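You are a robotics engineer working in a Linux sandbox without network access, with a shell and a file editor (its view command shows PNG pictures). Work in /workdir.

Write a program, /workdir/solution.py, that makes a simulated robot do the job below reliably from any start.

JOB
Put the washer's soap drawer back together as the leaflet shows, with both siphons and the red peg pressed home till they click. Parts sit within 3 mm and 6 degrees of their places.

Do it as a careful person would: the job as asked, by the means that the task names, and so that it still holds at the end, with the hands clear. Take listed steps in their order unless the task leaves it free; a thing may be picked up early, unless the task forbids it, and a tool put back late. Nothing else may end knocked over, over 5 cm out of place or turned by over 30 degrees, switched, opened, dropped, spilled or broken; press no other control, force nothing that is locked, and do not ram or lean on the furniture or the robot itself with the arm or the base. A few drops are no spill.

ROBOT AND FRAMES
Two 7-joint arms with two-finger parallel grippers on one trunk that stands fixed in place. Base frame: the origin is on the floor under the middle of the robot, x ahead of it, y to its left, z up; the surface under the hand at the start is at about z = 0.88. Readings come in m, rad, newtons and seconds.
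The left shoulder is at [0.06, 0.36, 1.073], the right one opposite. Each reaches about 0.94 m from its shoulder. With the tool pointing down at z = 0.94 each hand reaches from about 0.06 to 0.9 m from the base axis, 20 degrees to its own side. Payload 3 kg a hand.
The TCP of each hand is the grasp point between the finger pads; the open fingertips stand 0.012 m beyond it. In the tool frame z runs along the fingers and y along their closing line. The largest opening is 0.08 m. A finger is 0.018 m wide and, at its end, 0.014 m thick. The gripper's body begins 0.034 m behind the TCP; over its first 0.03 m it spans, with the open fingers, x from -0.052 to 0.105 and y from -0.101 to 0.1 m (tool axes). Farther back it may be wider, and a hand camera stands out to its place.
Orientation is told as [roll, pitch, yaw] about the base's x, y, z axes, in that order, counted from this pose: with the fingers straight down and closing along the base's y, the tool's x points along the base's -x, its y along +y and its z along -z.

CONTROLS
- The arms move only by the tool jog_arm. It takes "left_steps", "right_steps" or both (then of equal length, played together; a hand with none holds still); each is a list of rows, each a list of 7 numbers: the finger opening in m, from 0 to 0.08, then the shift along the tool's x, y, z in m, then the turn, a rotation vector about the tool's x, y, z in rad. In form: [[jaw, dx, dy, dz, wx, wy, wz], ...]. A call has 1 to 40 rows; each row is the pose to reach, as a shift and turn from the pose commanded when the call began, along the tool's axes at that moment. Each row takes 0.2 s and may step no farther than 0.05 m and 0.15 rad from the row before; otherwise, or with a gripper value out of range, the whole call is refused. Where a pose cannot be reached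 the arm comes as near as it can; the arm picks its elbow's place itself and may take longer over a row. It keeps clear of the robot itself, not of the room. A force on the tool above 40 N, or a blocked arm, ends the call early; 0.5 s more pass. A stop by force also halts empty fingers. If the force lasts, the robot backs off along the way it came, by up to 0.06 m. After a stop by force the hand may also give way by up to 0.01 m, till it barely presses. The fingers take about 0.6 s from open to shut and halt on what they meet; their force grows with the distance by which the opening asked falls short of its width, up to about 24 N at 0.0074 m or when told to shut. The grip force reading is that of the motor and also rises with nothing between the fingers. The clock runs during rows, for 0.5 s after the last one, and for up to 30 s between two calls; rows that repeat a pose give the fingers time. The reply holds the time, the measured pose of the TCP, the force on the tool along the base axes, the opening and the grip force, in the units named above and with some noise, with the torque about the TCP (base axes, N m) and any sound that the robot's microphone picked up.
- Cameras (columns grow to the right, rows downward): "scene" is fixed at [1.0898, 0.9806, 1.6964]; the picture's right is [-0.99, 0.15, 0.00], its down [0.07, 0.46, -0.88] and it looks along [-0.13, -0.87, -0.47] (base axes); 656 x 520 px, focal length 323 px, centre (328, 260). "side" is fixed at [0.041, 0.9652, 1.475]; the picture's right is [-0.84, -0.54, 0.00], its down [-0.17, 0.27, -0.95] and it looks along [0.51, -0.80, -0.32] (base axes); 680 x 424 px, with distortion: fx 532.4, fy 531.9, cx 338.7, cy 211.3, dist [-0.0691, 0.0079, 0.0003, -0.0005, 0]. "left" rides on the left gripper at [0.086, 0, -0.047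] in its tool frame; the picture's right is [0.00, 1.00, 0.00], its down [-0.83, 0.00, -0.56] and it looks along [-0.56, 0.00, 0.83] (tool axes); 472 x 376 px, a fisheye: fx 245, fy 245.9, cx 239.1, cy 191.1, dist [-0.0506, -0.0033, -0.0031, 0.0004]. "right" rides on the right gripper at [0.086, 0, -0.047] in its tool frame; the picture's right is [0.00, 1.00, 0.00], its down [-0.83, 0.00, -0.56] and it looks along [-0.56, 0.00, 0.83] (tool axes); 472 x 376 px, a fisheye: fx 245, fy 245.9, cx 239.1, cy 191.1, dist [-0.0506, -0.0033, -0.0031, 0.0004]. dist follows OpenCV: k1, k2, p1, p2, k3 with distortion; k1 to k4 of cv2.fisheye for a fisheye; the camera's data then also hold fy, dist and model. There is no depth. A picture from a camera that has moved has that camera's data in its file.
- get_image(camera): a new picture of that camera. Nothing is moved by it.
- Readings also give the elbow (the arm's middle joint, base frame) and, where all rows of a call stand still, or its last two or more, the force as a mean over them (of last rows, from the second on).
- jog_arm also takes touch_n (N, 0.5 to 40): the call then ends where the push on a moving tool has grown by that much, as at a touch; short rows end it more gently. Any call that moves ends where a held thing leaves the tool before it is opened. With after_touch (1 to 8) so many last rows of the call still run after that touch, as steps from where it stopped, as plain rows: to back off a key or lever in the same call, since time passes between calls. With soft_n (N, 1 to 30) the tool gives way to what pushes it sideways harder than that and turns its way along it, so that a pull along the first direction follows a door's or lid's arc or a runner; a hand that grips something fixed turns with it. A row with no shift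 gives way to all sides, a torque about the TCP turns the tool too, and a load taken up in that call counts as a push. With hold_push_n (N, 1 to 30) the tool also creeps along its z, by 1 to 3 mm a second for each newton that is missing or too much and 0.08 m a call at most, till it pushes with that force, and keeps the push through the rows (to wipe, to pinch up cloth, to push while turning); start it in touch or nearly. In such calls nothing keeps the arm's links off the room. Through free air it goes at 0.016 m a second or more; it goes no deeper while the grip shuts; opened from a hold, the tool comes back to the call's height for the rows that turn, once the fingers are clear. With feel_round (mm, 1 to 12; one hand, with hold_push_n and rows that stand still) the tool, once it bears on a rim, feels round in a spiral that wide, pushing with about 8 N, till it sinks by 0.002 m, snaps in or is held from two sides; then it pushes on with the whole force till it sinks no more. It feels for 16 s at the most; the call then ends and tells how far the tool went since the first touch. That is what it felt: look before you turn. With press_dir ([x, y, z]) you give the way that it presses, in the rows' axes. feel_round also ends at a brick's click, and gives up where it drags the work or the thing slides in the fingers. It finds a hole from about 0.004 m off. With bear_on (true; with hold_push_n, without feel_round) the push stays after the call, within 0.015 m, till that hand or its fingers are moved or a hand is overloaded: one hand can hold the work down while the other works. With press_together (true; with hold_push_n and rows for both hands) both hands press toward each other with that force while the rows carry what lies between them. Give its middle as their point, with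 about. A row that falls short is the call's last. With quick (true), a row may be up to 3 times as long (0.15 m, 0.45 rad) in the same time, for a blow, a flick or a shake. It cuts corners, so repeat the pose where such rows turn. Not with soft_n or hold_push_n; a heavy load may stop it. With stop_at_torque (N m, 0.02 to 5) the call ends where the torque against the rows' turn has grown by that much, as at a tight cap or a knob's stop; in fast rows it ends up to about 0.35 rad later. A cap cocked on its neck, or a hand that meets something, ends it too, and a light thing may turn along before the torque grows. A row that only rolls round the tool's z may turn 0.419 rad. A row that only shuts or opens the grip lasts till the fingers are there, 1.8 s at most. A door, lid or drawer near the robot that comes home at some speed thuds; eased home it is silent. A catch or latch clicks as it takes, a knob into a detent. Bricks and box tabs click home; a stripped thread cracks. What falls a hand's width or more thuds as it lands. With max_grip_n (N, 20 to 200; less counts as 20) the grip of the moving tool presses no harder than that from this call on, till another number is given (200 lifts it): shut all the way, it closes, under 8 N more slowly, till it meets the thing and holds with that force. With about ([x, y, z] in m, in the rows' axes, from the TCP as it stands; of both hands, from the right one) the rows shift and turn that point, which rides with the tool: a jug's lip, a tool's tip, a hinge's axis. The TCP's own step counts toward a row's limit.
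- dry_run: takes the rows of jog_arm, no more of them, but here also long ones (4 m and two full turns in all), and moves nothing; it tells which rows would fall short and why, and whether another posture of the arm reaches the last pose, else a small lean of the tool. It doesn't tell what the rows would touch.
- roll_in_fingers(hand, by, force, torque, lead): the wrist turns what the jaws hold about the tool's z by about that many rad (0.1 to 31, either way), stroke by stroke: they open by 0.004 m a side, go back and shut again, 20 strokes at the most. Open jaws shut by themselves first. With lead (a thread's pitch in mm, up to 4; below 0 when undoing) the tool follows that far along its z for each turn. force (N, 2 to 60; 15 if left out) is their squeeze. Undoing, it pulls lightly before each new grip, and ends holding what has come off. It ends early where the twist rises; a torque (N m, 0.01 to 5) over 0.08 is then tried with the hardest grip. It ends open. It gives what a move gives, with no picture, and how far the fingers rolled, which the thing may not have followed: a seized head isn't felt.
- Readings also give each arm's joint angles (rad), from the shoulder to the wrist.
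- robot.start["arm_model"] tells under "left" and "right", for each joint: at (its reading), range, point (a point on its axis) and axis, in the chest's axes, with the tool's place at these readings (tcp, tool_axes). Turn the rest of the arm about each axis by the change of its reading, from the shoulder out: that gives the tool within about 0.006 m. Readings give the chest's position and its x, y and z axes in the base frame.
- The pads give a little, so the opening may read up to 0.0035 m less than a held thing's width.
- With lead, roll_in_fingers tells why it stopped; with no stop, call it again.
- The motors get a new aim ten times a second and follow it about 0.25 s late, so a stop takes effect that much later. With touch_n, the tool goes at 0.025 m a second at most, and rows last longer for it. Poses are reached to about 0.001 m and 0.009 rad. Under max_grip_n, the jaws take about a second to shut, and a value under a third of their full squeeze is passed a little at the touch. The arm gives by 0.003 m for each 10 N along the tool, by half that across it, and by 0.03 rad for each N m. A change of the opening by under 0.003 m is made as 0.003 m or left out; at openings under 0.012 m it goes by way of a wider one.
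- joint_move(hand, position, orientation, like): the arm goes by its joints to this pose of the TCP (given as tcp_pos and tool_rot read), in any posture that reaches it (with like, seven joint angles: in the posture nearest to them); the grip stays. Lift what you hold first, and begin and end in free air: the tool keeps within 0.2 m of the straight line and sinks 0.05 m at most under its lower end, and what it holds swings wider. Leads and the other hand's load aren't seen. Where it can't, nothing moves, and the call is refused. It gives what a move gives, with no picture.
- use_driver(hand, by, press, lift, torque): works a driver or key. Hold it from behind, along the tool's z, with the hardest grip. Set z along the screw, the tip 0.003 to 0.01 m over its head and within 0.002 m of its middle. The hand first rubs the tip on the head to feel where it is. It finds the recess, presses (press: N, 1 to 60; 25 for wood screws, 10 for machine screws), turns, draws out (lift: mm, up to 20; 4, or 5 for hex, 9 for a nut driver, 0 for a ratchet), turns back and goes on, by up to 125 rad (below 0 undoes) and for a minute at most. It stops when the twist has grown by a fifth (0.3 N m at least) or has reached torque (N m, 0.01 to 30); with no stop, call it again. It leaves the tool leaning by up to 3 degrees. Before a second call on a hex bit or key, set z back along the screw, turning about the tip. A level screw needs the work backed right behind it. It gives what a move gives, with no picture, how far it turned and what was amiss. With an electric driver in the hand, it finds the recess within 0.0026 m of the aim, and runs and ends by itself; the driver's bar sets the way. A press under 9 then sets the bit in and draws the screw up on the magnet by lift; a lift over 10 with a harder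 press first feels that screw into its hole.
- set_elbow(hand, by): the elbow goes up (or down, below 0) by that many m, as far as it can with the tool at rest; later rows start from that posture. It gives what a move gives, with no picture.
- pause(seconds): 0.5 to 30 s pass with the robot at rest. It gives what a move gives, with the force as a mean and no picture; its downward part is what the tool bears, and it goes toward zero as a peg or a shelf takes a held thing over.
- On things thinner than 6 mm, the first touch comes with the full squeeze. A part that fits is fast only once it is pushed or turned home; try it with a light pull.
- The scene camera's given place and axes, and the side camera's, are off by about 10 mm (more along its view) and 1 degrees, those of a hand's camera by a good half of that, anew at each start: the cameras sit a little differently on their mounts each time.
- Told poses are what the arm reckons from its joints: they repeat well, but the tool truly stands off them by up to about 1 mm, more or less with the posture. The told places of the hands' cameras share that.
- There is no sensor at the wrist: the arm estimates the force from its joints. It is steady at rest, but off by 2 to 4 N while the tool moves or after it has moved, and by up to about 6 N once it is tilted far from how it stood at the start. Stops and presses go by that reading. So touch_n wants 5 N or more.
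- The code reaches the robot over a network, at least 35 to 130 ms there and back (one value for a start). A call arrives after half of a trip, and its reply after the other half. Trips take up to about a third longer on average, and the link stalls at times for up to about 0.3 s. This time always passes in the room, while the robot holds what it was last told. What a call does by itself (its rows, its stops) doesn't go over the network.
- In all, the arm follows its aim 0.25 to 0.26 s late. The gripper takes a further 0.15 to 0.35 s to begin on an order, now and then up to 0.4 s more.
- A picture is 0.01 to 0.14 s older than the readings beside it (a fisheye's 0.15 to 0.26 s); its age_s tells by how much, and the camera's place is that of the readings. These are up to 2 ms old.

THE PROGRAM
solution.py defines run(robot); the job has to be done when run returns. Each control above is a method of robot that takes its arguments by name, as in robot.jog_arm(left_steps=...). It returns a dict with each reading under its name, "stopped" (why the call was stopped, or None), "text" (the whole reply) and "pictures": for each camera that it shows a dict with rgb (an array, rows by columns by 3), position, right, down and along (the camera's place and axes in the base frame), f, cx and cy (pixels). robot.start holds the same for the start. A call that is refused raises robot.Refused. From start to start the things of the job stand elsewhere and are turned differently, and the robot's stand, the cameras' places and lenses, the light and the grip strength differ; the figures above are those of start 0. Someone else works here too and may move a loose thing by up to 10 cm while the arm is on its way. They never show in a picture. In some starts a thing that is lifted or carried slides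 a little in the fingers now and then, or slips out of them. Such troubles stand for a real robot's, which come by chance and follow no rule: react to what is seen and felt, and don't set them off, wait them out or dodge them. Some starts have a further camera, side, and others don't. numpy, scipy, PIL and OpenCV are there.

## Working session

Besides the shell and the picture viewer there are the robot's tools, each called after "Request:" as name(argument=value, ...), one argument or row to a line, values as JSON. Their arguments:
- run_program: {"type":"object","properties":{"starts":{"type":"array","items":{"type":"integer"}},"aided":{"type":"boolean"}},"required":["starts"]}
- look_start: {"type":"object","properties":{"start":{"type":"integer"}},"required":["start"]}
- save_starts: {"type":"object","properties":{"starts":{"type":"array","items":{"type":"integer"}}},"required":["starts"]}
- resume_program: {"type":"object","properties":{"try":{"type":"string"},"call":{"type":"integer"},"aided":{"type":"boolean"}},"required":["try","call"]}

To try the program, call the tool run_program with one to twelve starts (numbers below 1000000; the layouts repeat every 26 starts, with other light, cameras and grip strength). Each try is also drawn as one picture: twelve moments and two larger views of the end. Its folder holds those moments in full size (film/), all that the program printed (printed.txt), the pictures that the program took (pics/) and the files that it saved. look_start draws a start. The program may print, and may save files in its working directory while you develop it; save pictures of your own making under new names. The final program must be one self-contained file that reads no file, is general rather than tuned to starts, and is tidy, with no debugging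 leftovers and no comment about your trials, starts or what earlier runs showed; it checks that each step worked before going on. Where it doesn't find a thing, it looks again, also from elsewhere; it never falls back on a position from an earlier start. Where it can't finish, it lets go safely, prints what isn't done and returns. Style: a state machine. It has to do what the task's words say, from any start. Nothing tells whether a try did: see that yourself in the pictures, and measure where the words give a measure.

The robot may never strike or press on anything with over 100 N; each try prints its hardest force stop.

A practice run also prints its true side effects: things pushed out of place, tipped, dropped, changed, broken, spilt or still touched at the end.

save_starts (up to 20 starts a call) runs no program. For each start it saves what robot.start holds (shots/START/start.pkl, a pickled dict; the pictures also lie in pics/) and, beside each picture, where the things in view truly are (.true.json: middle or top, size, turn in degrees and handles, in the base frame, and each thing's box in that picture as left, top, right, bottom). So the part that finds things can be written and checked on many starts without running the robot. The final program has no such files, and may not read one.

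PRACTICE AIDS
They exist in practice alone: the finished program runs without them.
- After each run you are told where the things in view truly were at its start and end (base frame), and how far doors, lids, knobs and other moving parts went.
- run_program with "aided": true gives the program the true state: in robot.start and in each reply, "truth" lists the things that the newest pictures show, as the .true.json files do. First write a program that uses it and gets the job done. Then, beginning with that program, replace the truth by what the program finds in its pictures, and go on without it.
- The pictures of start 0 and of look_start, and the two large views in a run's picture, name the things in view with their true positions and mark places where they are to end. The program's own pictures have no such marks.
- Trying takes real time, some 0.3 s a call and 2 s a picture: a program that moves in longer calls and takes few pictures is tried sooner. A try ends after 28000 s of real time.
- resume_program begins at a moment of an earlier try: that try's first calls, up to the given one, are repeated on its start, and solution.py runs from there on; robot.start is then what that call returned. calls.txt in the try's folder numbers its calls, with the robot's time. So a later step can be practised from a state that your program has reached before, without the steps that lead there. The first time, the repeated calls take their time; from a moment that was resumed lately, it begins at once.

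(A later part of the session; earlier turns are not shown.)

```bash
cd /workdir && cat src/g_scene.py src/i_move.py
```

```text
# ---------------------------------------------------------------------------
# What is known of the bench
# ---------------------------------------------------------------------------

class Scene:
    """Where the drawer, the leaflet and the parts are, and the pictures since anything was last moved.

    unknown covers what has not been looked at yet; the hands keep out of it.
    """

    UNSEEN = Boxes.spanning([(250, 1500, -1500, 1500, 0, 1200)])
    DRAWER_PLAY = np.array([1.5 * MM, 1.5 * MM, 0, 0, 0, 0.008])

    def __init__(self, rig):
        self.rig, self.parts, self.views = rig, leaflet_steps(), []
        self.bench = self.drawer = self.leaflet = self.unknown = None
        self.white, self.sure, self.misses = {}, False, 0

    def place_drawer(self, drawer, sure):
        """Notes the drawer's pose. Unless it is sure, the bench may yet lie the other way round."""
        self.bench, self.drawer, self.leaflet, self.sure = drawer, drawer, drawer @ LEAFLET_GUESS, sure
        around = Boxes.join([WORKPLACE, FURNITURE, LEAFLET.grown(30 * MM).at(LEAFLET_GUESS)])
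        self.unknown = Boxes.join([around.at(drawer), None if sure else around.at(drawer @ ABOUT_TURN)])

    def settle_views(self):
        """Once the cameras are known: sets the first pictures right, and takes the colour casts and the leaflet from them."""
        for view in self.views:
            view.frame = view.told @ self.rig.mount[view.hand]
            self.register(view, np.eye(4))
        self.white = {hand: np.median([white_of(view, self.drawer) for view in self.views if view.hand == hand], 0) for hand in HANDS}
        leaflet, support = fit_leaflet(self.views, self.drawer, Boxes.join([BODY.solid, FURNITURE]).at(self.drawer))
        if support > 0.3:
            self.leaflet, self.unknown = leaflet, WORKPLACE.at(self.bench)
        for view in self.views:
            view.set_backdrop(self.white[view.hand], self.drawer, self.furniture())

    def furniture(self):
        return Boxes.join([FURNITURE.at(self.bench), LEAFLET.at(self.leaflet)])

    def things(self, without=None):
        """Everything on the bench but that part, and but what the hands hold."""
        if self.bench is None:
            return self.UNSEEN
        resting = [part.shape.solid.at(part.pose) for part in self.parts
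                   if part is not without and part.pose is not None and not part.holder]
        return Boxes.join([BODY.solid.at(self.drawer), Boxes.join([FITTINGS, BENCH]).at(self.bench), self.furniture()] + resting)

    def load(self, hand):
        return next((part for part in self.parts if part.holder == hand), None)

    def hand(self, hand):
        """The boxes of a hand and its load, in the tool's frame."""
        part = self.load(hand)
        return Boxes.join([hand_boxes(self.rig.opening(hand)), part and part.shape.solid.at(inverse(part.grasp.tools))])

    def limb(self, hand):
        return Boxes.join([self.rig.arms[hand].boxes(self.rig.joints(hand)), self.hand(hand).at(self.rig.tool(hand))])

    def held_pose(self, part):
        return self.rig.tool(part.holder) @ inverse(part.grasp.tools)

    def goal(self, part):
        return self.drawer @ part.seat

    def holds(self, part):
        """Whether the fingers still stand as far apart as when they took the part."""
        opening = self.rig.opening(part.holder)
        return opening > max(0.4 * part.grasp.widths - 2 * MM, 1 * MM)

    def register(self, view, drift, follow=False):
        """Moves a view's frame so that it shows the drawer where that is, if it shows enough of it.

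        The drawer has some play in its corner blocks; with follow, part of the mismatch is put down to that.
        """
        loads = [part.shape.solid.at(self.held_pose(part) if part.holder else part.pose)
                 for part in self.parts if part.pose is not None]

        def fitted(x, y):
            return Fit([view], BODY, drift @ self.drawer, [MM] * 3 + [0.003] * 3, view.frame, (3, 2, 1.5),
                       self.drawer @ pose((x, y, 0)), self.DRAWER_PLAY, others=Boxes.join(loads + [self.furniture()]))

        fit = fitted(0, 0)
        if fit.count > 80 and fit.support < 0.8:
            other = max((fitted(x, y) for x, y in itertools.product((-2.2 * MM, 2.2 * MM), repeat=2)), key=lambda f: f.support)
            fit = other if other.support > fit.support + 0.05 else fit
        if fit.count > 80 and fit.support > 0.55:
            if follow and fit.count > 250 and fit.support > 0.65:
                moved = difference(self.drawer, inverse(drift) @ fit.pose) * (1, 1, 0, 0, 0, 1)
                self.move_drawer(moved * (0.8 if size(moved[:2]) + 0.1 * abs(moved[5]) > 2.2 * MM else 0.3))
            view.frame = self.drawer @ inverse(fit.pose) @ view.frame
        return fit

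    def move_drawer(self, by):
        self.drawer = self.drawer @ nudge(by)
        for part in self.parts:
            if part.done:
                part.pose = self.goal(part)

    def refind_drawer(self, view):
        guesses = [guess for guess in [self.drawer] + drawer_guesses(view) if guess[:3, 0] @ self.drawer[:3, 0] > 0]
        fit = max((fit_drawer(view, guess, [6 * MM, 14 * MM]) for guess in guesses), key=lambda fit: fit.support)
        if fit.support > 0.6 and fit.count > 150:
            self.move_drawer(difference(self.drawer, fit.pose))
            self.misses = 0
        if self.misses == 0 or any(part.holder for part in self.parts):
            raise Setback("the drawer is not where it was")

    def look(self, hand, follow=True):
        """A new picture; what it shows of the drawer also tells where the hand truly is."""
        rig, view = self.rig, self.rig.picture(hand)
        fit = self.register(view, rig.drift[hand], follow)
        view.support = fit.support if fit.count > 25 else np.nan
        if fit.count > 60:
            self.misses = self.misses + 1 if fit.support < 0.3 else 0
        if self.misses > 2:
            self.refind_drawer(view)
        rig.drift[hand] = view.frame @ inverse(view.told @ rig.mount[hand])
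        view.set_backdrop(self.white[hand], self.drawer, self.furniture())
        if not any(part.holder for part in self.parts):
            self.views.append(view)
        return view

    def search_all(self):
        """Looks for every loose part, the plain colours last as they are the hardest to tell."""
        for part in sorted(self.parts, key=lambda part: (part.kind.colour == "grey", part.kind.colour == "black")):
            if not part.done:
                self.search(part)

    def search(self, part):
        """Looks for a resting part in the pictures at hand. Returns the merit of the best find."""
        twins = [twin.shape.solid.grown(3 * MM).at(twin.pose) for twin in self.parts
                 if twin.kind is part.kind and twin is not part and twin.pose is not None]
        others = Boxes.join([self.things(part)] + twins)
        hints = [self.bench @ rack for rack in part.kind.racks] + [self.goal(part)] + [part.pose] * (part.pose is not None)
        points = coloured_spots(self.views, part.kind, self.bench, others, 4)
        if part.pose is not None:
            points.sort(key=lambda point: size(point - part.pose[:3, 3]) > 0.07)
        best, merit = None, 0
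        for point in points:
            best, merit = max((best, merit), search_part(self.views, part.kind, point, others, hints), key=lambda find: find[1])
            if merit > 1.3:
                break
        part.pose, part.bore = settled(levelled(best.pose, part.kind), part.shape, self.bench) if merit > 1 else None, 0.0
        if part.pose is not None:
            self.weigh_bore(part, self.views)
        return merit

    def weigh_bore(self, part, views):
        """Turns a siphon's pose end for end where the pictures show its bore at the other end."""
        if part.kind.bored:
            part.bore += sum(bore_evidence(view, part.pose, self.things(part)) for view in views)
            if part.bore < 0:
                over = pose((0, 0, 39 * MM), turn(math.pi * EX))
                part.pose, part.bore = part.pose @ over, -part.bore
                if part.holder:
                    part.relabel(inverse(over))

    def confirm(self, part, view):
        """Whether the newest picture shows a resting part where it was; if so its pose is refined."""
        others = self.things(part)
        fit = fit_part([view], part.kind, part.pose, others, [1.5 * MM] * 3 + [0.03] * 3)
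        if fit.count < 15:
            return True
        if fit.support + colour_share(view, part.kind, fit.pose, others) < 0.95:
            return False
        earlier = [other for other in self.views if other is not view]
        if earlier:
            earlier = telling_views(earlier, spot(part.pose, part.shape.middle), others, 2)
            fit = fit_part([view] + earlier, part.kind, fit.pose, others, [2 * MM] * 3 + [0.05] * 3)
        part.pose = fit.pose if part.holder else settled(fit.pose, part.shape, self.bench)
        self.weigh_bore(part, [view])
        return True

    @staticmethod
    def flat_to_pads(flat, hold):
        """A hold without what it has, beyond the flat one, of shifts and turns out of the pads' plane."""
        return flat @ nudge(difference(flat, hold) * (1, 0, 1, 0, 1, 0))

    def take(self, part, hand, planned):
        """Notes that the fingers have shut on a part, which brings it midway between the pads and flat to them."""
        hold = self.flat_to_pads(planned.tools, inverse(part.pose) @ self.rig.tool(hand))
        part.holder, part.grasp = hand, Grasps(hold, planned.widths, planned.costs)
        part.pose, part.known_hold, self.views = self.held_pose(part), part.grasp.tools, []

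    def let_go(self, part):
        part.pose = self.held_pose(part)
        part.holder, self.views = None, []

    def lose(self, part):
        """Notes that a part has slipped out of the fingers; it is expected right below them."""
        self.let_go(part)
        part.pose = raised(part.pose, BOARD_TOP - apply(part.pose, part.shape.points)[:, 2].min())

    def fit_at_seat(self, part):
        """The best pose for the part in or near its guide, and its merit. Grey is told by its edges, as shadows look grey."""
        others = self.things(part)
        fits = [fit_part(self.views, part.kind, raised(self.goal(part), height), others, (2 * MM,) * 3 + (0.04,) * 3, reach=4)
                for height in np.arange(0, part.entry + 4 * MM, 4 * MM)]
        merits = [max(self.merit(part, fit, self.views, others), (fit.support + 0.42) * (part.kind.colour == "grey"))
                  + 0.05 * (self.proud(part, fit.pose) < 2 * MM) for fit in fits]
        return fits[np.argmax(merits)].pose, max(merits)

    def find_at_seat(self, part):
        """Whether the pictures show the part in its guide, home or standing proud; if so its pose is noted."""
        t, merit = self.fit_at_seat(part)
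        if merit > 1.05:
            part.pose = t
        return merit > 1.05 and self.proud(part, t) < np.inf

    def is_home(self, part):
        return max(self.proud(part, part.pose), 0) + 20 * MM * apart(part.pose, self.goal(part), part.kind)[1] < 3 * MM

    def proud(self, part, t):
        """How high a part at that pose stands above its seat; inf if it is not in its guide."""
        goal, middle = self.goal(part), part.shape.middle
        offset = spot(t, middle) - spot(goal, middle)
        guided = size(offset[:2]) < 3 * MM + 0.15 * abs(offset[2]) and apart(t, goal, part.kind)[1] < 5 * DEG + 15 * abs(offset[2])
        return offset[2] if guided and offset[2] < part.entry - 2 * MM else np.inf

    @staticmethod
    def merit(part, fit, views, others):
        return fit.support + np.mean([colour_share(view, part.kind, fit.pose, others) for view in views])

    def measure_hold(self, part, views):
        """Fits the part in the fingers, where it may have slid or turned. Returns the fit's merit.

        A single picture tells little about depth, so it has to speak clearly for a change from the known hold.
        The part stays flat to the pads, the more so the thinner it is.
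        """
        tool, others = self.rig.tool(part.holder), self.things(part)
        guess, alone = tool @ inverse(part.known_hold), len(views) == 1
        wobble = 0.001 + 9 * part.grasp.widths ** 2
        tight, loose = [(slide, 0.5 * MM, slide, wobble, swing, wobble + 0.004) for slide, swing in ((0.7 * MM, 0.015), (4 * MM, 0.12))]
        fits = [fit_part(views, part.kind, guess, others, spread, tool, reach=6) for spread in (tight, loose)]
        if fits[0].count < 15:
            return 1.0
        if max(fit.support for fit in fits) < 0.75:
            rng = np.random.default_rng(0)
            slides = rng.normal(size=(3000, 6)) * (6 * MM, 0, 7 * MM, 0, 0.25, 0)
            slides[::2, 4] *= 3.5
            poses = tool @ nudge(slides) @ inverse(tool) @ guess
            scores = Silhouette(views, part.kind, spot(guess, part.shape.middle), others).score(poses)
            scores -= 0.03 * np.abs(slides[:, 4]) * abs(scores.max())
            picks = np.concatenate([np.argsort(-scores)[:4], unlike(poses, scores, part.kind, 3)[1:]])
            fits += [fit_part(views, part.kind, slid, others, loose, tool, reach=6) for slid in poses[picks]]
        merits = np.array([self.merit(part, fit, views, others) - 0.1 * apart(fit.pose, guess, part.kind)[1] for fit in fits])
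        merits[2:] -= 0.05
        merits[0] += 0.1 if alone else -0.03
        if merits.max() > 0.9:
            part.grasp.tools = inverse(fits[merits.argmax()].pose) @ tool
            if not alone:
                part.known_hold = self.flat_to_pads(part.known_hold, part.grasp.tools)
        part.pose = self.held_pose(part)
        if not alone or merits.argmax() == 0:
            self.weigh_bore(part, views)
        return merits.max()


# ---------------------------------------------------------------------------
# Taking the hands from place to place
# ---------------------------------------------------------------------------

SIDE = {"left": 1, "right": -1}
TOUCH = 8


def from_above(ways, least):
    return -4 * np.maximum(least - ways[:, 2], 0)


class Mover:
    def __init__(self, rig, scene, planner):
        self.rig, self.scene, self.planner = rig, scene, planner
        self.homes, self.latest = {}, []
        for hand in HANDS:
            tool = pose((0.40, 0.44 * SIDE[hand], 1.3), TOOL_DOWN)
            joints = planner.postures(hand, tool[None, None], Boxes.join([]))[0][0]
            self.homes[hand] = Stance(0, hand, tool, joints)
            planner.parked[hand] = Boxes.join([rig.arms[hand].boxes(joints), hand_boxes(WIDE_OPEN).at(tool)])

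    def surroundings(self, hand):
        return Boxes.join([self.scene.things(), self.scene.unknown, self.scene.limb(OTHER[hand])])

    def go(self, stances, tries=6):
        """Takes the first of the stances that a free way leads to, and keeps high on the way. Returns it, or None."""
        for stance in stances[:tries]:
            hand, boxes = stance.hand, self.scene.hand(stance.hand)
            lowest = boxes.at(np.array([self.rig.tool(hand), stance.tool])).corners()[..., 2].min()
            floor = Boxes.spanning([(250, 1500, -1000, 1000, 0, min(lowest, BOARD_TOP + 0.09) / MM - 15)])
            way = Space(self.rig.arms[hand], boxes, Boxes.join([self.surroundings(hand), floor])).way(self.rig.joints(hand), stance.joints)
            self.latest = [stance]
            if way is not None and self.rig.swing(hand, way, stance.tool):
                return stance
        return None

    def park(self, hand):
        if not self.rig.near(hand, self.homes[hand].tool, 0.01) and not self.go([self.homes[hand]]):
            raise Setback(f"there is no free way to park the {hand} arm")

    def withdraw(self, hand):
        """Takes a hand that is in among things out by the straight way with the most room."""
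        tool, boxes, fixed = self.rig.tool(hand), self.scene.hand(hand), self.surroundings(hand)
        if boxes.at(tool).gap(fixed) > 12 * MM:
            return
        ways = unit(np.array([EZ, EZ - tool[:3, 2], -tool[:3, 2]]))
        lines = shifted(tool, ways[:, None] * np.array([4, 10, 20, 35, 60])[:, None] * MM)
        through = self.rig.arms[hand].follow(lines, np.tile(self.rig.joints(hand), (len(ways), 1)))[1]
        gaps = boxes.at(lines).gap(fixed, 0.012)
        self.rig.line(hand, lines[np.argmax(gaps.min(1) + 0.2 * gaps.mean(1) + 0.005 * through), -1], 4 * MM, touch_n=15)

    def look_at(self, hand, points, distance, merit, without=None):
        """A picture of the points from a place that merit rates well, or None if the hand gets to none."""
        if self.go(self.planner.viewpoints(hand, points, distance, merit, without)):
            return self.scene.look(hand)
        return None

    def look_round(self, points, distance, count, liking=None, without=None):
        """Pictures of the points from different sides, by the hand that is nearer or else by the other."""
        aim, ways = points.mean(0), []

        def merit(directions, _):
            news = np.min([size(directions - way) for way in ways] + [np.full(len(directions), 0.9)], 0)
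            return 2.5 * news + from_above(directions, 0.7) + (liking(directions) if liking else 0)

        for hand in sorted(HANDS, key=lambda h: -SIDE[h] * aim[1]):
            if len(ways) < count and not self.scene.load(hand):
                self.park(OTHER[hand])
                self.rig.grip(hand, WIDE_OPEN)
                while len(ways) < count:
                    view = self.look_at(hand, points, distance, merit, without)
                    if view is None:
                        break
                    ways.append(unit(view.eye - aim))
```

```bash
cd /workdir && cat src/h_plan.py
```

```text
# ---------------------------------------------------------------------------
# Planning: grasps, passes from hand to hand, and places to look from
# ---------------------------------------------------------------------------

APPROACH, LIFT, ABOVE_HOVER, SPARE = 55 * MM, 60 * MM, 35 * MM, 4 * MM
PASS_COST, FETCH_COST = 2.0, 8.0
Stance = namedtuple("Stance", "cost hand tool joints grasp spare lift", defaults=(None, None, LIFT))


def least_gap(boxes, lines, fixed, need):
    """The least gap of the boxes along lines of poses (n, steps, 4, 4); it stops looking where that is under `need`."""
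    gaps = np.full(len(lines), 0.012)
    frames = np.broadcast_to(boxes.frames, (len(lines),) + boxes.frames.shape[-3:])
    for k in range(lines.shape[1]):
        some = gaps >= need
        gaps[some] = np.minimum(gaps[some], Boxes(frames[some], boxes.halves).at(lines[some, k]).gap(fixed, 0.012))
    return gaps


def crowding(gaps, need):
    return np.where(gaps >= need, np.maximum(1 - gaps / (6 * MM), 0), np.inf)


def lean(tools):
    return 1 + tools[..., 2, 2]


class Planner:
    def __init__(self, rig, scene):
        self.rig, self.scene = rig, scene
        self.rng = np.random.default_rng(0)
        self.parked = {hand: Boxes.join([]) for hand in HANDS}
        self.partners, self.shunned = {}, []

    def postures(self, hand, lines, fixed):
        """For lines of poses, the best posture to begin each in, and its cost (inf where there is none)."""
        if not len(lines):
            return np.zeros((0, 7)), np.zeros(0)
        arm, count = self.rig.arms[hand], int(np.clip(1500 // len(lines), 4, 30))
        starts, ok = arm.postures_for(lines[:, 0], count)
        costs = np.full(ok.shape, np.inf)
        if ok.any():
            path, through = arm.follow(lines[np.nonzero(ok)[0]], starts[ok])
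            gaps = np.full(len(path), -1.0)
            gaps[through] = Space(arm, None, fixed).limb_gap(path[through][:, [0, len(lines[0]) // 2, -1]]).min(1, initial=1)
            costs[ok] = 0.25 * arm.strain(path).max(1) + crowding(gaps / 3, MM / 3)
        best = (costs + 0.02 * size(starts - self.rig.joints(hand))).argmin(1)
        return starts[np.arange(len(lines)), best], costs[np.arange(len(lines)), best]

    def stances(self, hand, lines, costs, fixed, grasps=None, spares=None, most=900):
        """The cheapest lines that the arm can follow, as stances with their index. What has failed before costs more."""
        for stance in self.shunned:
            if stance.hand == hand:
                costs = costs + 0.7 * np.exp(-size(difference(stance.tool, lines[:, 0]) * (25, 25, 25, 2, 2, 2)) ** 2)
        some = np.argsort(costs)[:min(most, np.isfinite(costs).sum())]
        joints, effort = self.postures(hand, lines[some], fixed)
        found = [(Stance(costs[k] + e, hand, lines[k, 0], q, grasps and grasps[k], None if spares is None else spares[k]), k)
                 for k, q, e in zip(some, joints, effort) if np.isfinite(e)]
        return sorted(found, key=lambda pair: pair[0].cost)

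    def _round_about(self, part, hand):
        return Boxes.join([self.scene.things(part), self.parked[OTHER[hand]]])

    @staticmethod
    def spun(kind, grasps):
        """Each grasp in each of the part's like turns, and which grasp each of these came from."""
        spin, index = np.divmod(np.arange(len(kind.spins) * len(grasps.costs)), len(grasps.costs))
        return Grasps(kind.spins[spin] @ grasps.tools[index], grasps.widths[index], grasps.costs[index]), index

    def picks(self, part, grasps, approach, lift):
        """Ways to take a resting part with these grasps, with the index of their grasp."""
        grasps, index = self.spun(part.kind, grasps)
        keep = lean(part.pose @ grasps.tools) < 1.02
        grasps, index, things = grasps[keep], index[keep], self.scene.things(part)
        tools = part.pose @ grasps.tools
        lines = np.stack([backed(tools, share * approach) for share in (1, 0.55, 0.22, 0)]
                         + [raised(tools, share * lift) for share in (0.33, 0.67, 1)], 1)
        costs, spares = np.full(len(tools), np.inf), np.zeros(len(tools))
        for spare, extra in ((2.5 * MM, 1.0), (4.5 * MM, 0.4), (8 * MM, 0.0)):
            some = np.nonzero(np.isfinite(costs) | (extra == 1.0))[0]
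            gaps = least_gap(grasps[some].hands(spare), lines[some][:, [3, 2, 1, 0, 4, 5, 6]], things, 0.7 * MM)
            trial = crowding(gaps, 0.7 * MM) + extra
            better = some[trial < costs[some]]
            costs[better], spares[better] = trial[trial < costs[some]], spare
        costs += grasps.costs + 0.8 * lean(tools)
        found = [(stance._replace(lift=lift), index[k]) for hand in HANDS
                 for stance, k in self.stances(hand, lines[:, [0, 1, 3, 5, 6]], costs, self._round_about(part, hand), grasps, spares)]
        return sorted(found, key=lambda pair: pair[0].cost)

    def placings(self, part, grasps, hands, need=0.7 * MM):
        """Ways to bring a part to its seat with these grasps and that much room for the hand, with the index of their grasp."""
        grasps, index = self.spun(part.kind, grasps)
        tools = self.scene.goal(part) @ grasps.tools
        keep = (lean(tools) < 0.6) & (grasps.costs < UNSURE)
        grasps, index, tools = grasps[keep], index[keep], tools[keep]
        heights = np.linspace(part.hover + ABOVE_HOVER, part.release, 6)
        lines = np.stack([raised(tools, up) for up in heights] + [backed(raised(tools, part.release), back)
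                                                                  for back in (15 * MM, 30 * MM, APPROACH)], 1)
        gaps = least_gap(grasps.hands(SPARE), lines[:, [5, 4, 6, 3, 7, 2, 8, 1, 0]], self.scene.things(part), need)
        costs = crowding(gaps, need) + grasps.costs + 2.5 * lean(tools)
        return [(stance, index[k]) for hand in hands
                for stance, k in self.stances(hand, lines[:, [0, 2, 4, 5, 8]], costs, self._round_about(part, hand), grasps)]

    def pairings(self, kind, held, grasps):
        """The cost of each of these grasps (as spun) for a second hand, while the first one holds the part."""
        fixed = Boxes.join([held.hands(SPARE).at(backed(held.tools, back)) for back in (0, 20 * MM)] + [held.hands(0).at(held.tools)])
        costs = np.full(len(grasps.costs), np.inf)
        facing = grasps.tools[:, :3, 2] @ held.tools[:3, 2]
        bodies = [Boxes.join([PALM, LENS])]
        some = np.nonzero((facing < 0.75) & (grasps.costs < UNSURE))[0]
        lines = np.stack([backed(grasps.tools[some], back) for back in (0, 15 * MM, 35 * MM)], 1)
        wide = least_gap(bodies[0].grown(8 * MM), lines[:, :1], fixed, 0)
        some, lines, wide = some[wide >= 0], lines[wide >= 0], wide[wide >= 0]
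        gaps = np.minimum(least_gap(grasps[some].hands(6 * MM), lines, fixed, 2.5 * MM),
                          least_gap(grasps[some].hands(-MM), lines[:, :1], fixed, 2.5 * MM))
        costs[some] = 1.5 * crowding(gaps, 2.5 * MM) + 0.5 * crowding(wide / 2, 0) + 0.6 * np.maximum(facing[some] + 0.3, 0)
        return costs

    def onward(self, part, passes):
        """For each hand, what it costs to get from each grasp to the seat with at most so many passes."""
        kind = part.kind
        tables = {hand: np.full(len(kind.grasps.costs), np.inf) for hand in HANDS}
        for stance, k in self.placings(part, kind.grasps, HANDS):
            tables[stance.hand][k] = min(tables[stance.hand][k], stance.cost)
        yield tables
        grasps = self.spun(kind, kind.grasps)[0]
        for _ in range(passes):
            before, tables = tables, {hand: table.copy() for hand, table in tables.items()}
            for hand in HANDS:
                table = before[OTHER[hand]].copy()
                for _ in range(6):
                    k = table.argmin()
                    if np.isinf(table[k]):
                        break
                    if (kind, k) not in self.partners:
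                        self.partners[kind, k] = self.pairings(kind, kind.grasps[k], grasps).reshape(len(kind.spins), -1).min(0)
                    through = before[OTHER[hand]][k] + PASS_COST + self.partners[kind, k] + kind.grasps.costs
                    tables[hand] = np.minimum(tables[hand], through)
                    alike = size(difference(kind.grasps.tools[k], kind.grasps.tools) * (40, 40, 40, 1, 1, 1))
                    table += 1.5 * np.exp(-alike ** 2)
                    table[k] = np.inf
            yield tables

    def pick_plans(self, part):
        """Ways to take the part, the best first. Those that lead no farther than to a free place cost FETCH_COST more.

        Where the room is tight, a shorter way in and a shorter lift will do.
        """
        grasps, tight = part.kind.grasps, (30 * MM, 20 * MM)
        picks, plans = self.picks(part, grasps, APPROACH, LIFT), []
        if len(picks) < 10 or picks[0][0].cost > UNSURE:
            picks += [(stance._replace(cost=stance.cost + 1), k) for stance, k in self.picks(part, grasps, *tight)]
        if not picks:
            return [stance for stance, _ in self.picks(part, grasps.askew(), *tight)]
        for passes, tables in enumerate(self.onward(part, 2)):
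            plans = sorted((stance._replace(cost=stance.cost + min(tables[stance.hand][k], FETCH_COST)) for stance, k in picks),
                           key=lambda plan: plan.cost)
            if plans[0].cost < min(stance.cost for stance, _ in picks) + (passes + 1) * PASS_COST + 1:
                break
        return plans

    def place_plans(self, part):
        held = Grasps(part.grasp.tools[None], np.array([part.grasp.widths]), np.zeros(1))
        return [stance for stance, _ in self.placings(part, held, [part.holder], -0.8 * MM)]

    def pass_plans(self, part):
        """Pairs of stances, the giver's and the taker's, for passing the part to the other hand."""
        taker = OTHER[part.holder]
        grasps, index = self.spun(part.kind, part.kind.grasps)
        pairing = self.pairings(part.kind, part.grasp, grasps)
        for tables in self.onward(part, 1):
            costs = pairing + tables[taker][index]
            for _ in range(6):
                k = costs.argmin()
                if np.isinf(costs[k]):
                    break
                yield from self._meetings(part, grasps[k])[:2]
                costs += 0.7 * np.exp(-size(difference(grasps.tools[k], grasps.tools)[:, 3:]) ** 2)
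                costs[k] = np.inf

    def _meetings(self, part, grasp):
        giver, taker, things = part.holder, OTHER[part.holder], self.scene.things(part)
        count = 6000
        places = self.rng.uniform((0.36, -0.25, TABLE_TOP + 0.06), (0.68, 0.25, TABLE_TOP + 0.38), (count, 3))
        poses = pose(places, Rotation.random(count, random_state=self.rng).as_matrix())
        tools = {giver: poses @ part.grasp.tools, taker: poses @ grasp.tools}
        across = (tools["right"][:, 1, 2] - tools["left"][:, 1, 2])
        costs = 5 * (places[:, 2] - TABLE_TOP) + 6 * np.maximum(0.12 - BODY.solid.at(self.scene.drawer).distance(
            places * (1, 1, 0) + BOARD_TOP * EZ).min(1), 0) + 0.3 * (lean(tools[giver]) + lean(tools[taker])) - 0.5 * across
        costs[(across < 0.3) | (np.maximum(lean(tools[giver]), lean(tools[taker])) > 1.35)] = np.inf
        lines = {giver: np.stack([tools[giver], backed(tools[giver], APPROACH)], 1),
                 taker: np.stack([backed(tools[taker], APPROACH), tools[taker]], 1)}
        for hand in HANDS:
            some = np.isfinite(costs)
            costs[some] += crowding(least_gap(hand_boxes(0.05).grown(6 * MM), lines[hand][some], things, 6 * MM), 6 * MM)
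        takers = {k: stance for stance, k in self.stances(taker, lines[taker], costs, things, most=400)}
        costs = np.array([takers[k].cost if k in takers else np.inf for k in range(count)])
        pairs = []
        for stance, k in self.stances(giver, lines[giver], costs, things)[:20]:
            giving, taking = [self.rig.arms[s.hand].boxes(s.joints) for s in (stance, takers[k])]
            if giving.gap(taking, 0.06) > 0.04:
                pairs.append((stance, takers[k]._replace(grasp=grasp, spare=6 * MM)))
        return pairs

    def press_plans(self, part):
        """Stances from which the shut fingertips come down on top of a part that stands in its seat."""
        top = self.scene.goal(part) @ pose(part.shape.points[:, 2].max() * EZ)
        leans = pose(axes=turn(np.array([0, 0.25, -0.25])[:, None] * EY) @ TOOL_DOWN)
        tools = backed((top @ spins(24)[:, None] @ leans).reshape(-1, 4, 4), 12 * MM)
        lines = np.stack([raised(tools, up) for up in (APPROACH, 30 * MM, 12 * MM, 0)], 1)
        costs = crowding(least_gap(hand_boxes(0), lines, self.scene.things(part), MM), MM) + 20 * lean(tools)
        return sorted((stance._replace(cost=stance.cost + 0.1 * size(stance.joints - self.rig.joints(hand))) for hand in HANDS
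                       for stance, _ in self.stances(hand, lines, costs, self._round_about(part, hand))), key=lambda stance: stance.cost)

    def put_down_plans(self, part):
        """Stances over free places on the table; from there the hand goes straight down."""
        hand, count, things = part.holder, 1500, self.scene.things(part)
        axes = turn(self.rng.normal(size=(count, 3)) * (0.3, 0.3, 0)) @ turn(self.rng.uniform(-3.2, 3.2, (count, 1)) * EZ) @ TOOL_DOWN
        tools = pose(self.rng.uniform((0.36, -0.35, 0), (0.85, 0.35, 0), (count, 3)), axes)
        tools[:, 2, 3] = TABLE_TOP + 2 * MM - self.scene.hand(hand).at(tools).corners()[..., 2].min(1)
        fall = apply(tools @ inverse(part.grasp.tools), part.shape.points)[..., 2].min(1) - TABLE_TOP
        upright = Boxes(*[array[things.corners().reshape(-1, 8, 3)[..., 2].max(1) > TABLE_TOP + 4 * MM]
                          for array in (things.frames, things.halves)])
        room = upright.distance(tools[:, :3, 3]).min(1)
        lines = np.stack([raised(tools, LIFT), raised(tools, 30 * MM), tools], 1)
        costs = (crowding(least_gap(self.scene.hand(hand), lines, upright, 8 * MM), 8 * MM) + 60 * fall + lean(tools)
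                 + 25 * np.maximum(0.11 - room, 0) + 2 * size(tools[:, :2, 3] - (0.5, 0)))
        return [stance for stance, _ in self.stances(hand, lines, costs, self._round_about(part, hand), most=100)]

    def watch_plans(self, part):
        """Stances from which the free hand's camera sees the part over its seat, across the view of the holding hand's."""
        holder, scene, rig = part.holder, self.scene, self.rig
        tool, limb = rig.tool(holder), scene.limb(holder)
        drop = part.release - part.hover - ABOVE_HOVER
        fixed = Boxes.join([scene.things(), scene.hand(holder).grown(10 * MM).at(backed(raised(tool, drop), APPROACH))]
                           + [limb.grown(12 * MM).at(pose(share * drop * EZ)) for share in (-0.3, 0.4, 1)])
        points = apply(raised(scene.held_pose(part), -ABOVE_HOVER / 2), part.shape.filling[:20])
        own = unit((spot(tool, CAMERA[:3, 3]) - points.mean(0)) * (1, 1, 0))

        def merit(ways, _):
            return -2.5 * np.abs(ways @ own) - 2 * np.abs(ways[:, 2] - 0.5)

        return (self.viewpoints(OTHER[holder], points, 0.17, merit, fixed=fixed)
                or self.viewpoints(OTHER[holder], points, 0.25, merit, fixed=fixed))

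    def viewpoints(self, hand, points, distance, merit, without=None, fixed=None):
        """Stances from which the camera sees the points from about that far; merit rates directions and tool poses."""
        count, aim, rng = 2500, points.mean(0), self.rng
        fixed = fixed or Boxes.join([self.scene.things(), self.scene.unknown, self.scene.limb(OTHER[hand])])
        screens = Boxes.join([self.scene.things(without), hand_boxes(self.rig.opening(OTHER[hand])).at(self.rig.tool(OTHER[hand]))])
        axes = turn(rng.normal(size=(count, 3)) * (0.45, 0.45, 0)) @ turn(rng.uniform(-3.2, 3.2, (count, 1)) * EZ) @ TOOL_DOWN
        rays = unit(rng.uniform((-0.45, -0.5, 1), (0.45, 0.1, 1), (count, 3)))
        ranges = distance * rng.uniform(0.85, 1.6, count)
        tools = pose(aim - (axes @ apply(CAMERA, rays * ranges[:, None])[..., None])[..., 0], axes)
        eyes = spot(tools, CAMERA[:3, 3])
        costs = 2 * np.abs(ranges / distance - 1) + 0.5 * lean(tools) + size(rays - (0, -0.2, 1)) - merit(unit(eyes - aim), tools)
        costs += crowding(least_gap(self.scene.hand(hand).grown(4 * MM), tools[:, None], fixed, 9 * MM), 9 * MM)
        some = np.argsort(costs)[:min(500, np.isfinite(costs).sum())]
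        toward = (eyes[some, None] - points).reshape(-1, 3)
        hidden = screens.depth(np.tile(points, (len(some), 1)), unit(toward)) < size(toward)
        return [stance for stance, _ in self.stances(hand, tools[some, None], costs[some] + 5 * hidden.reshape(
            len(some), len(points)).mean(1), fixed, most=120)]
```

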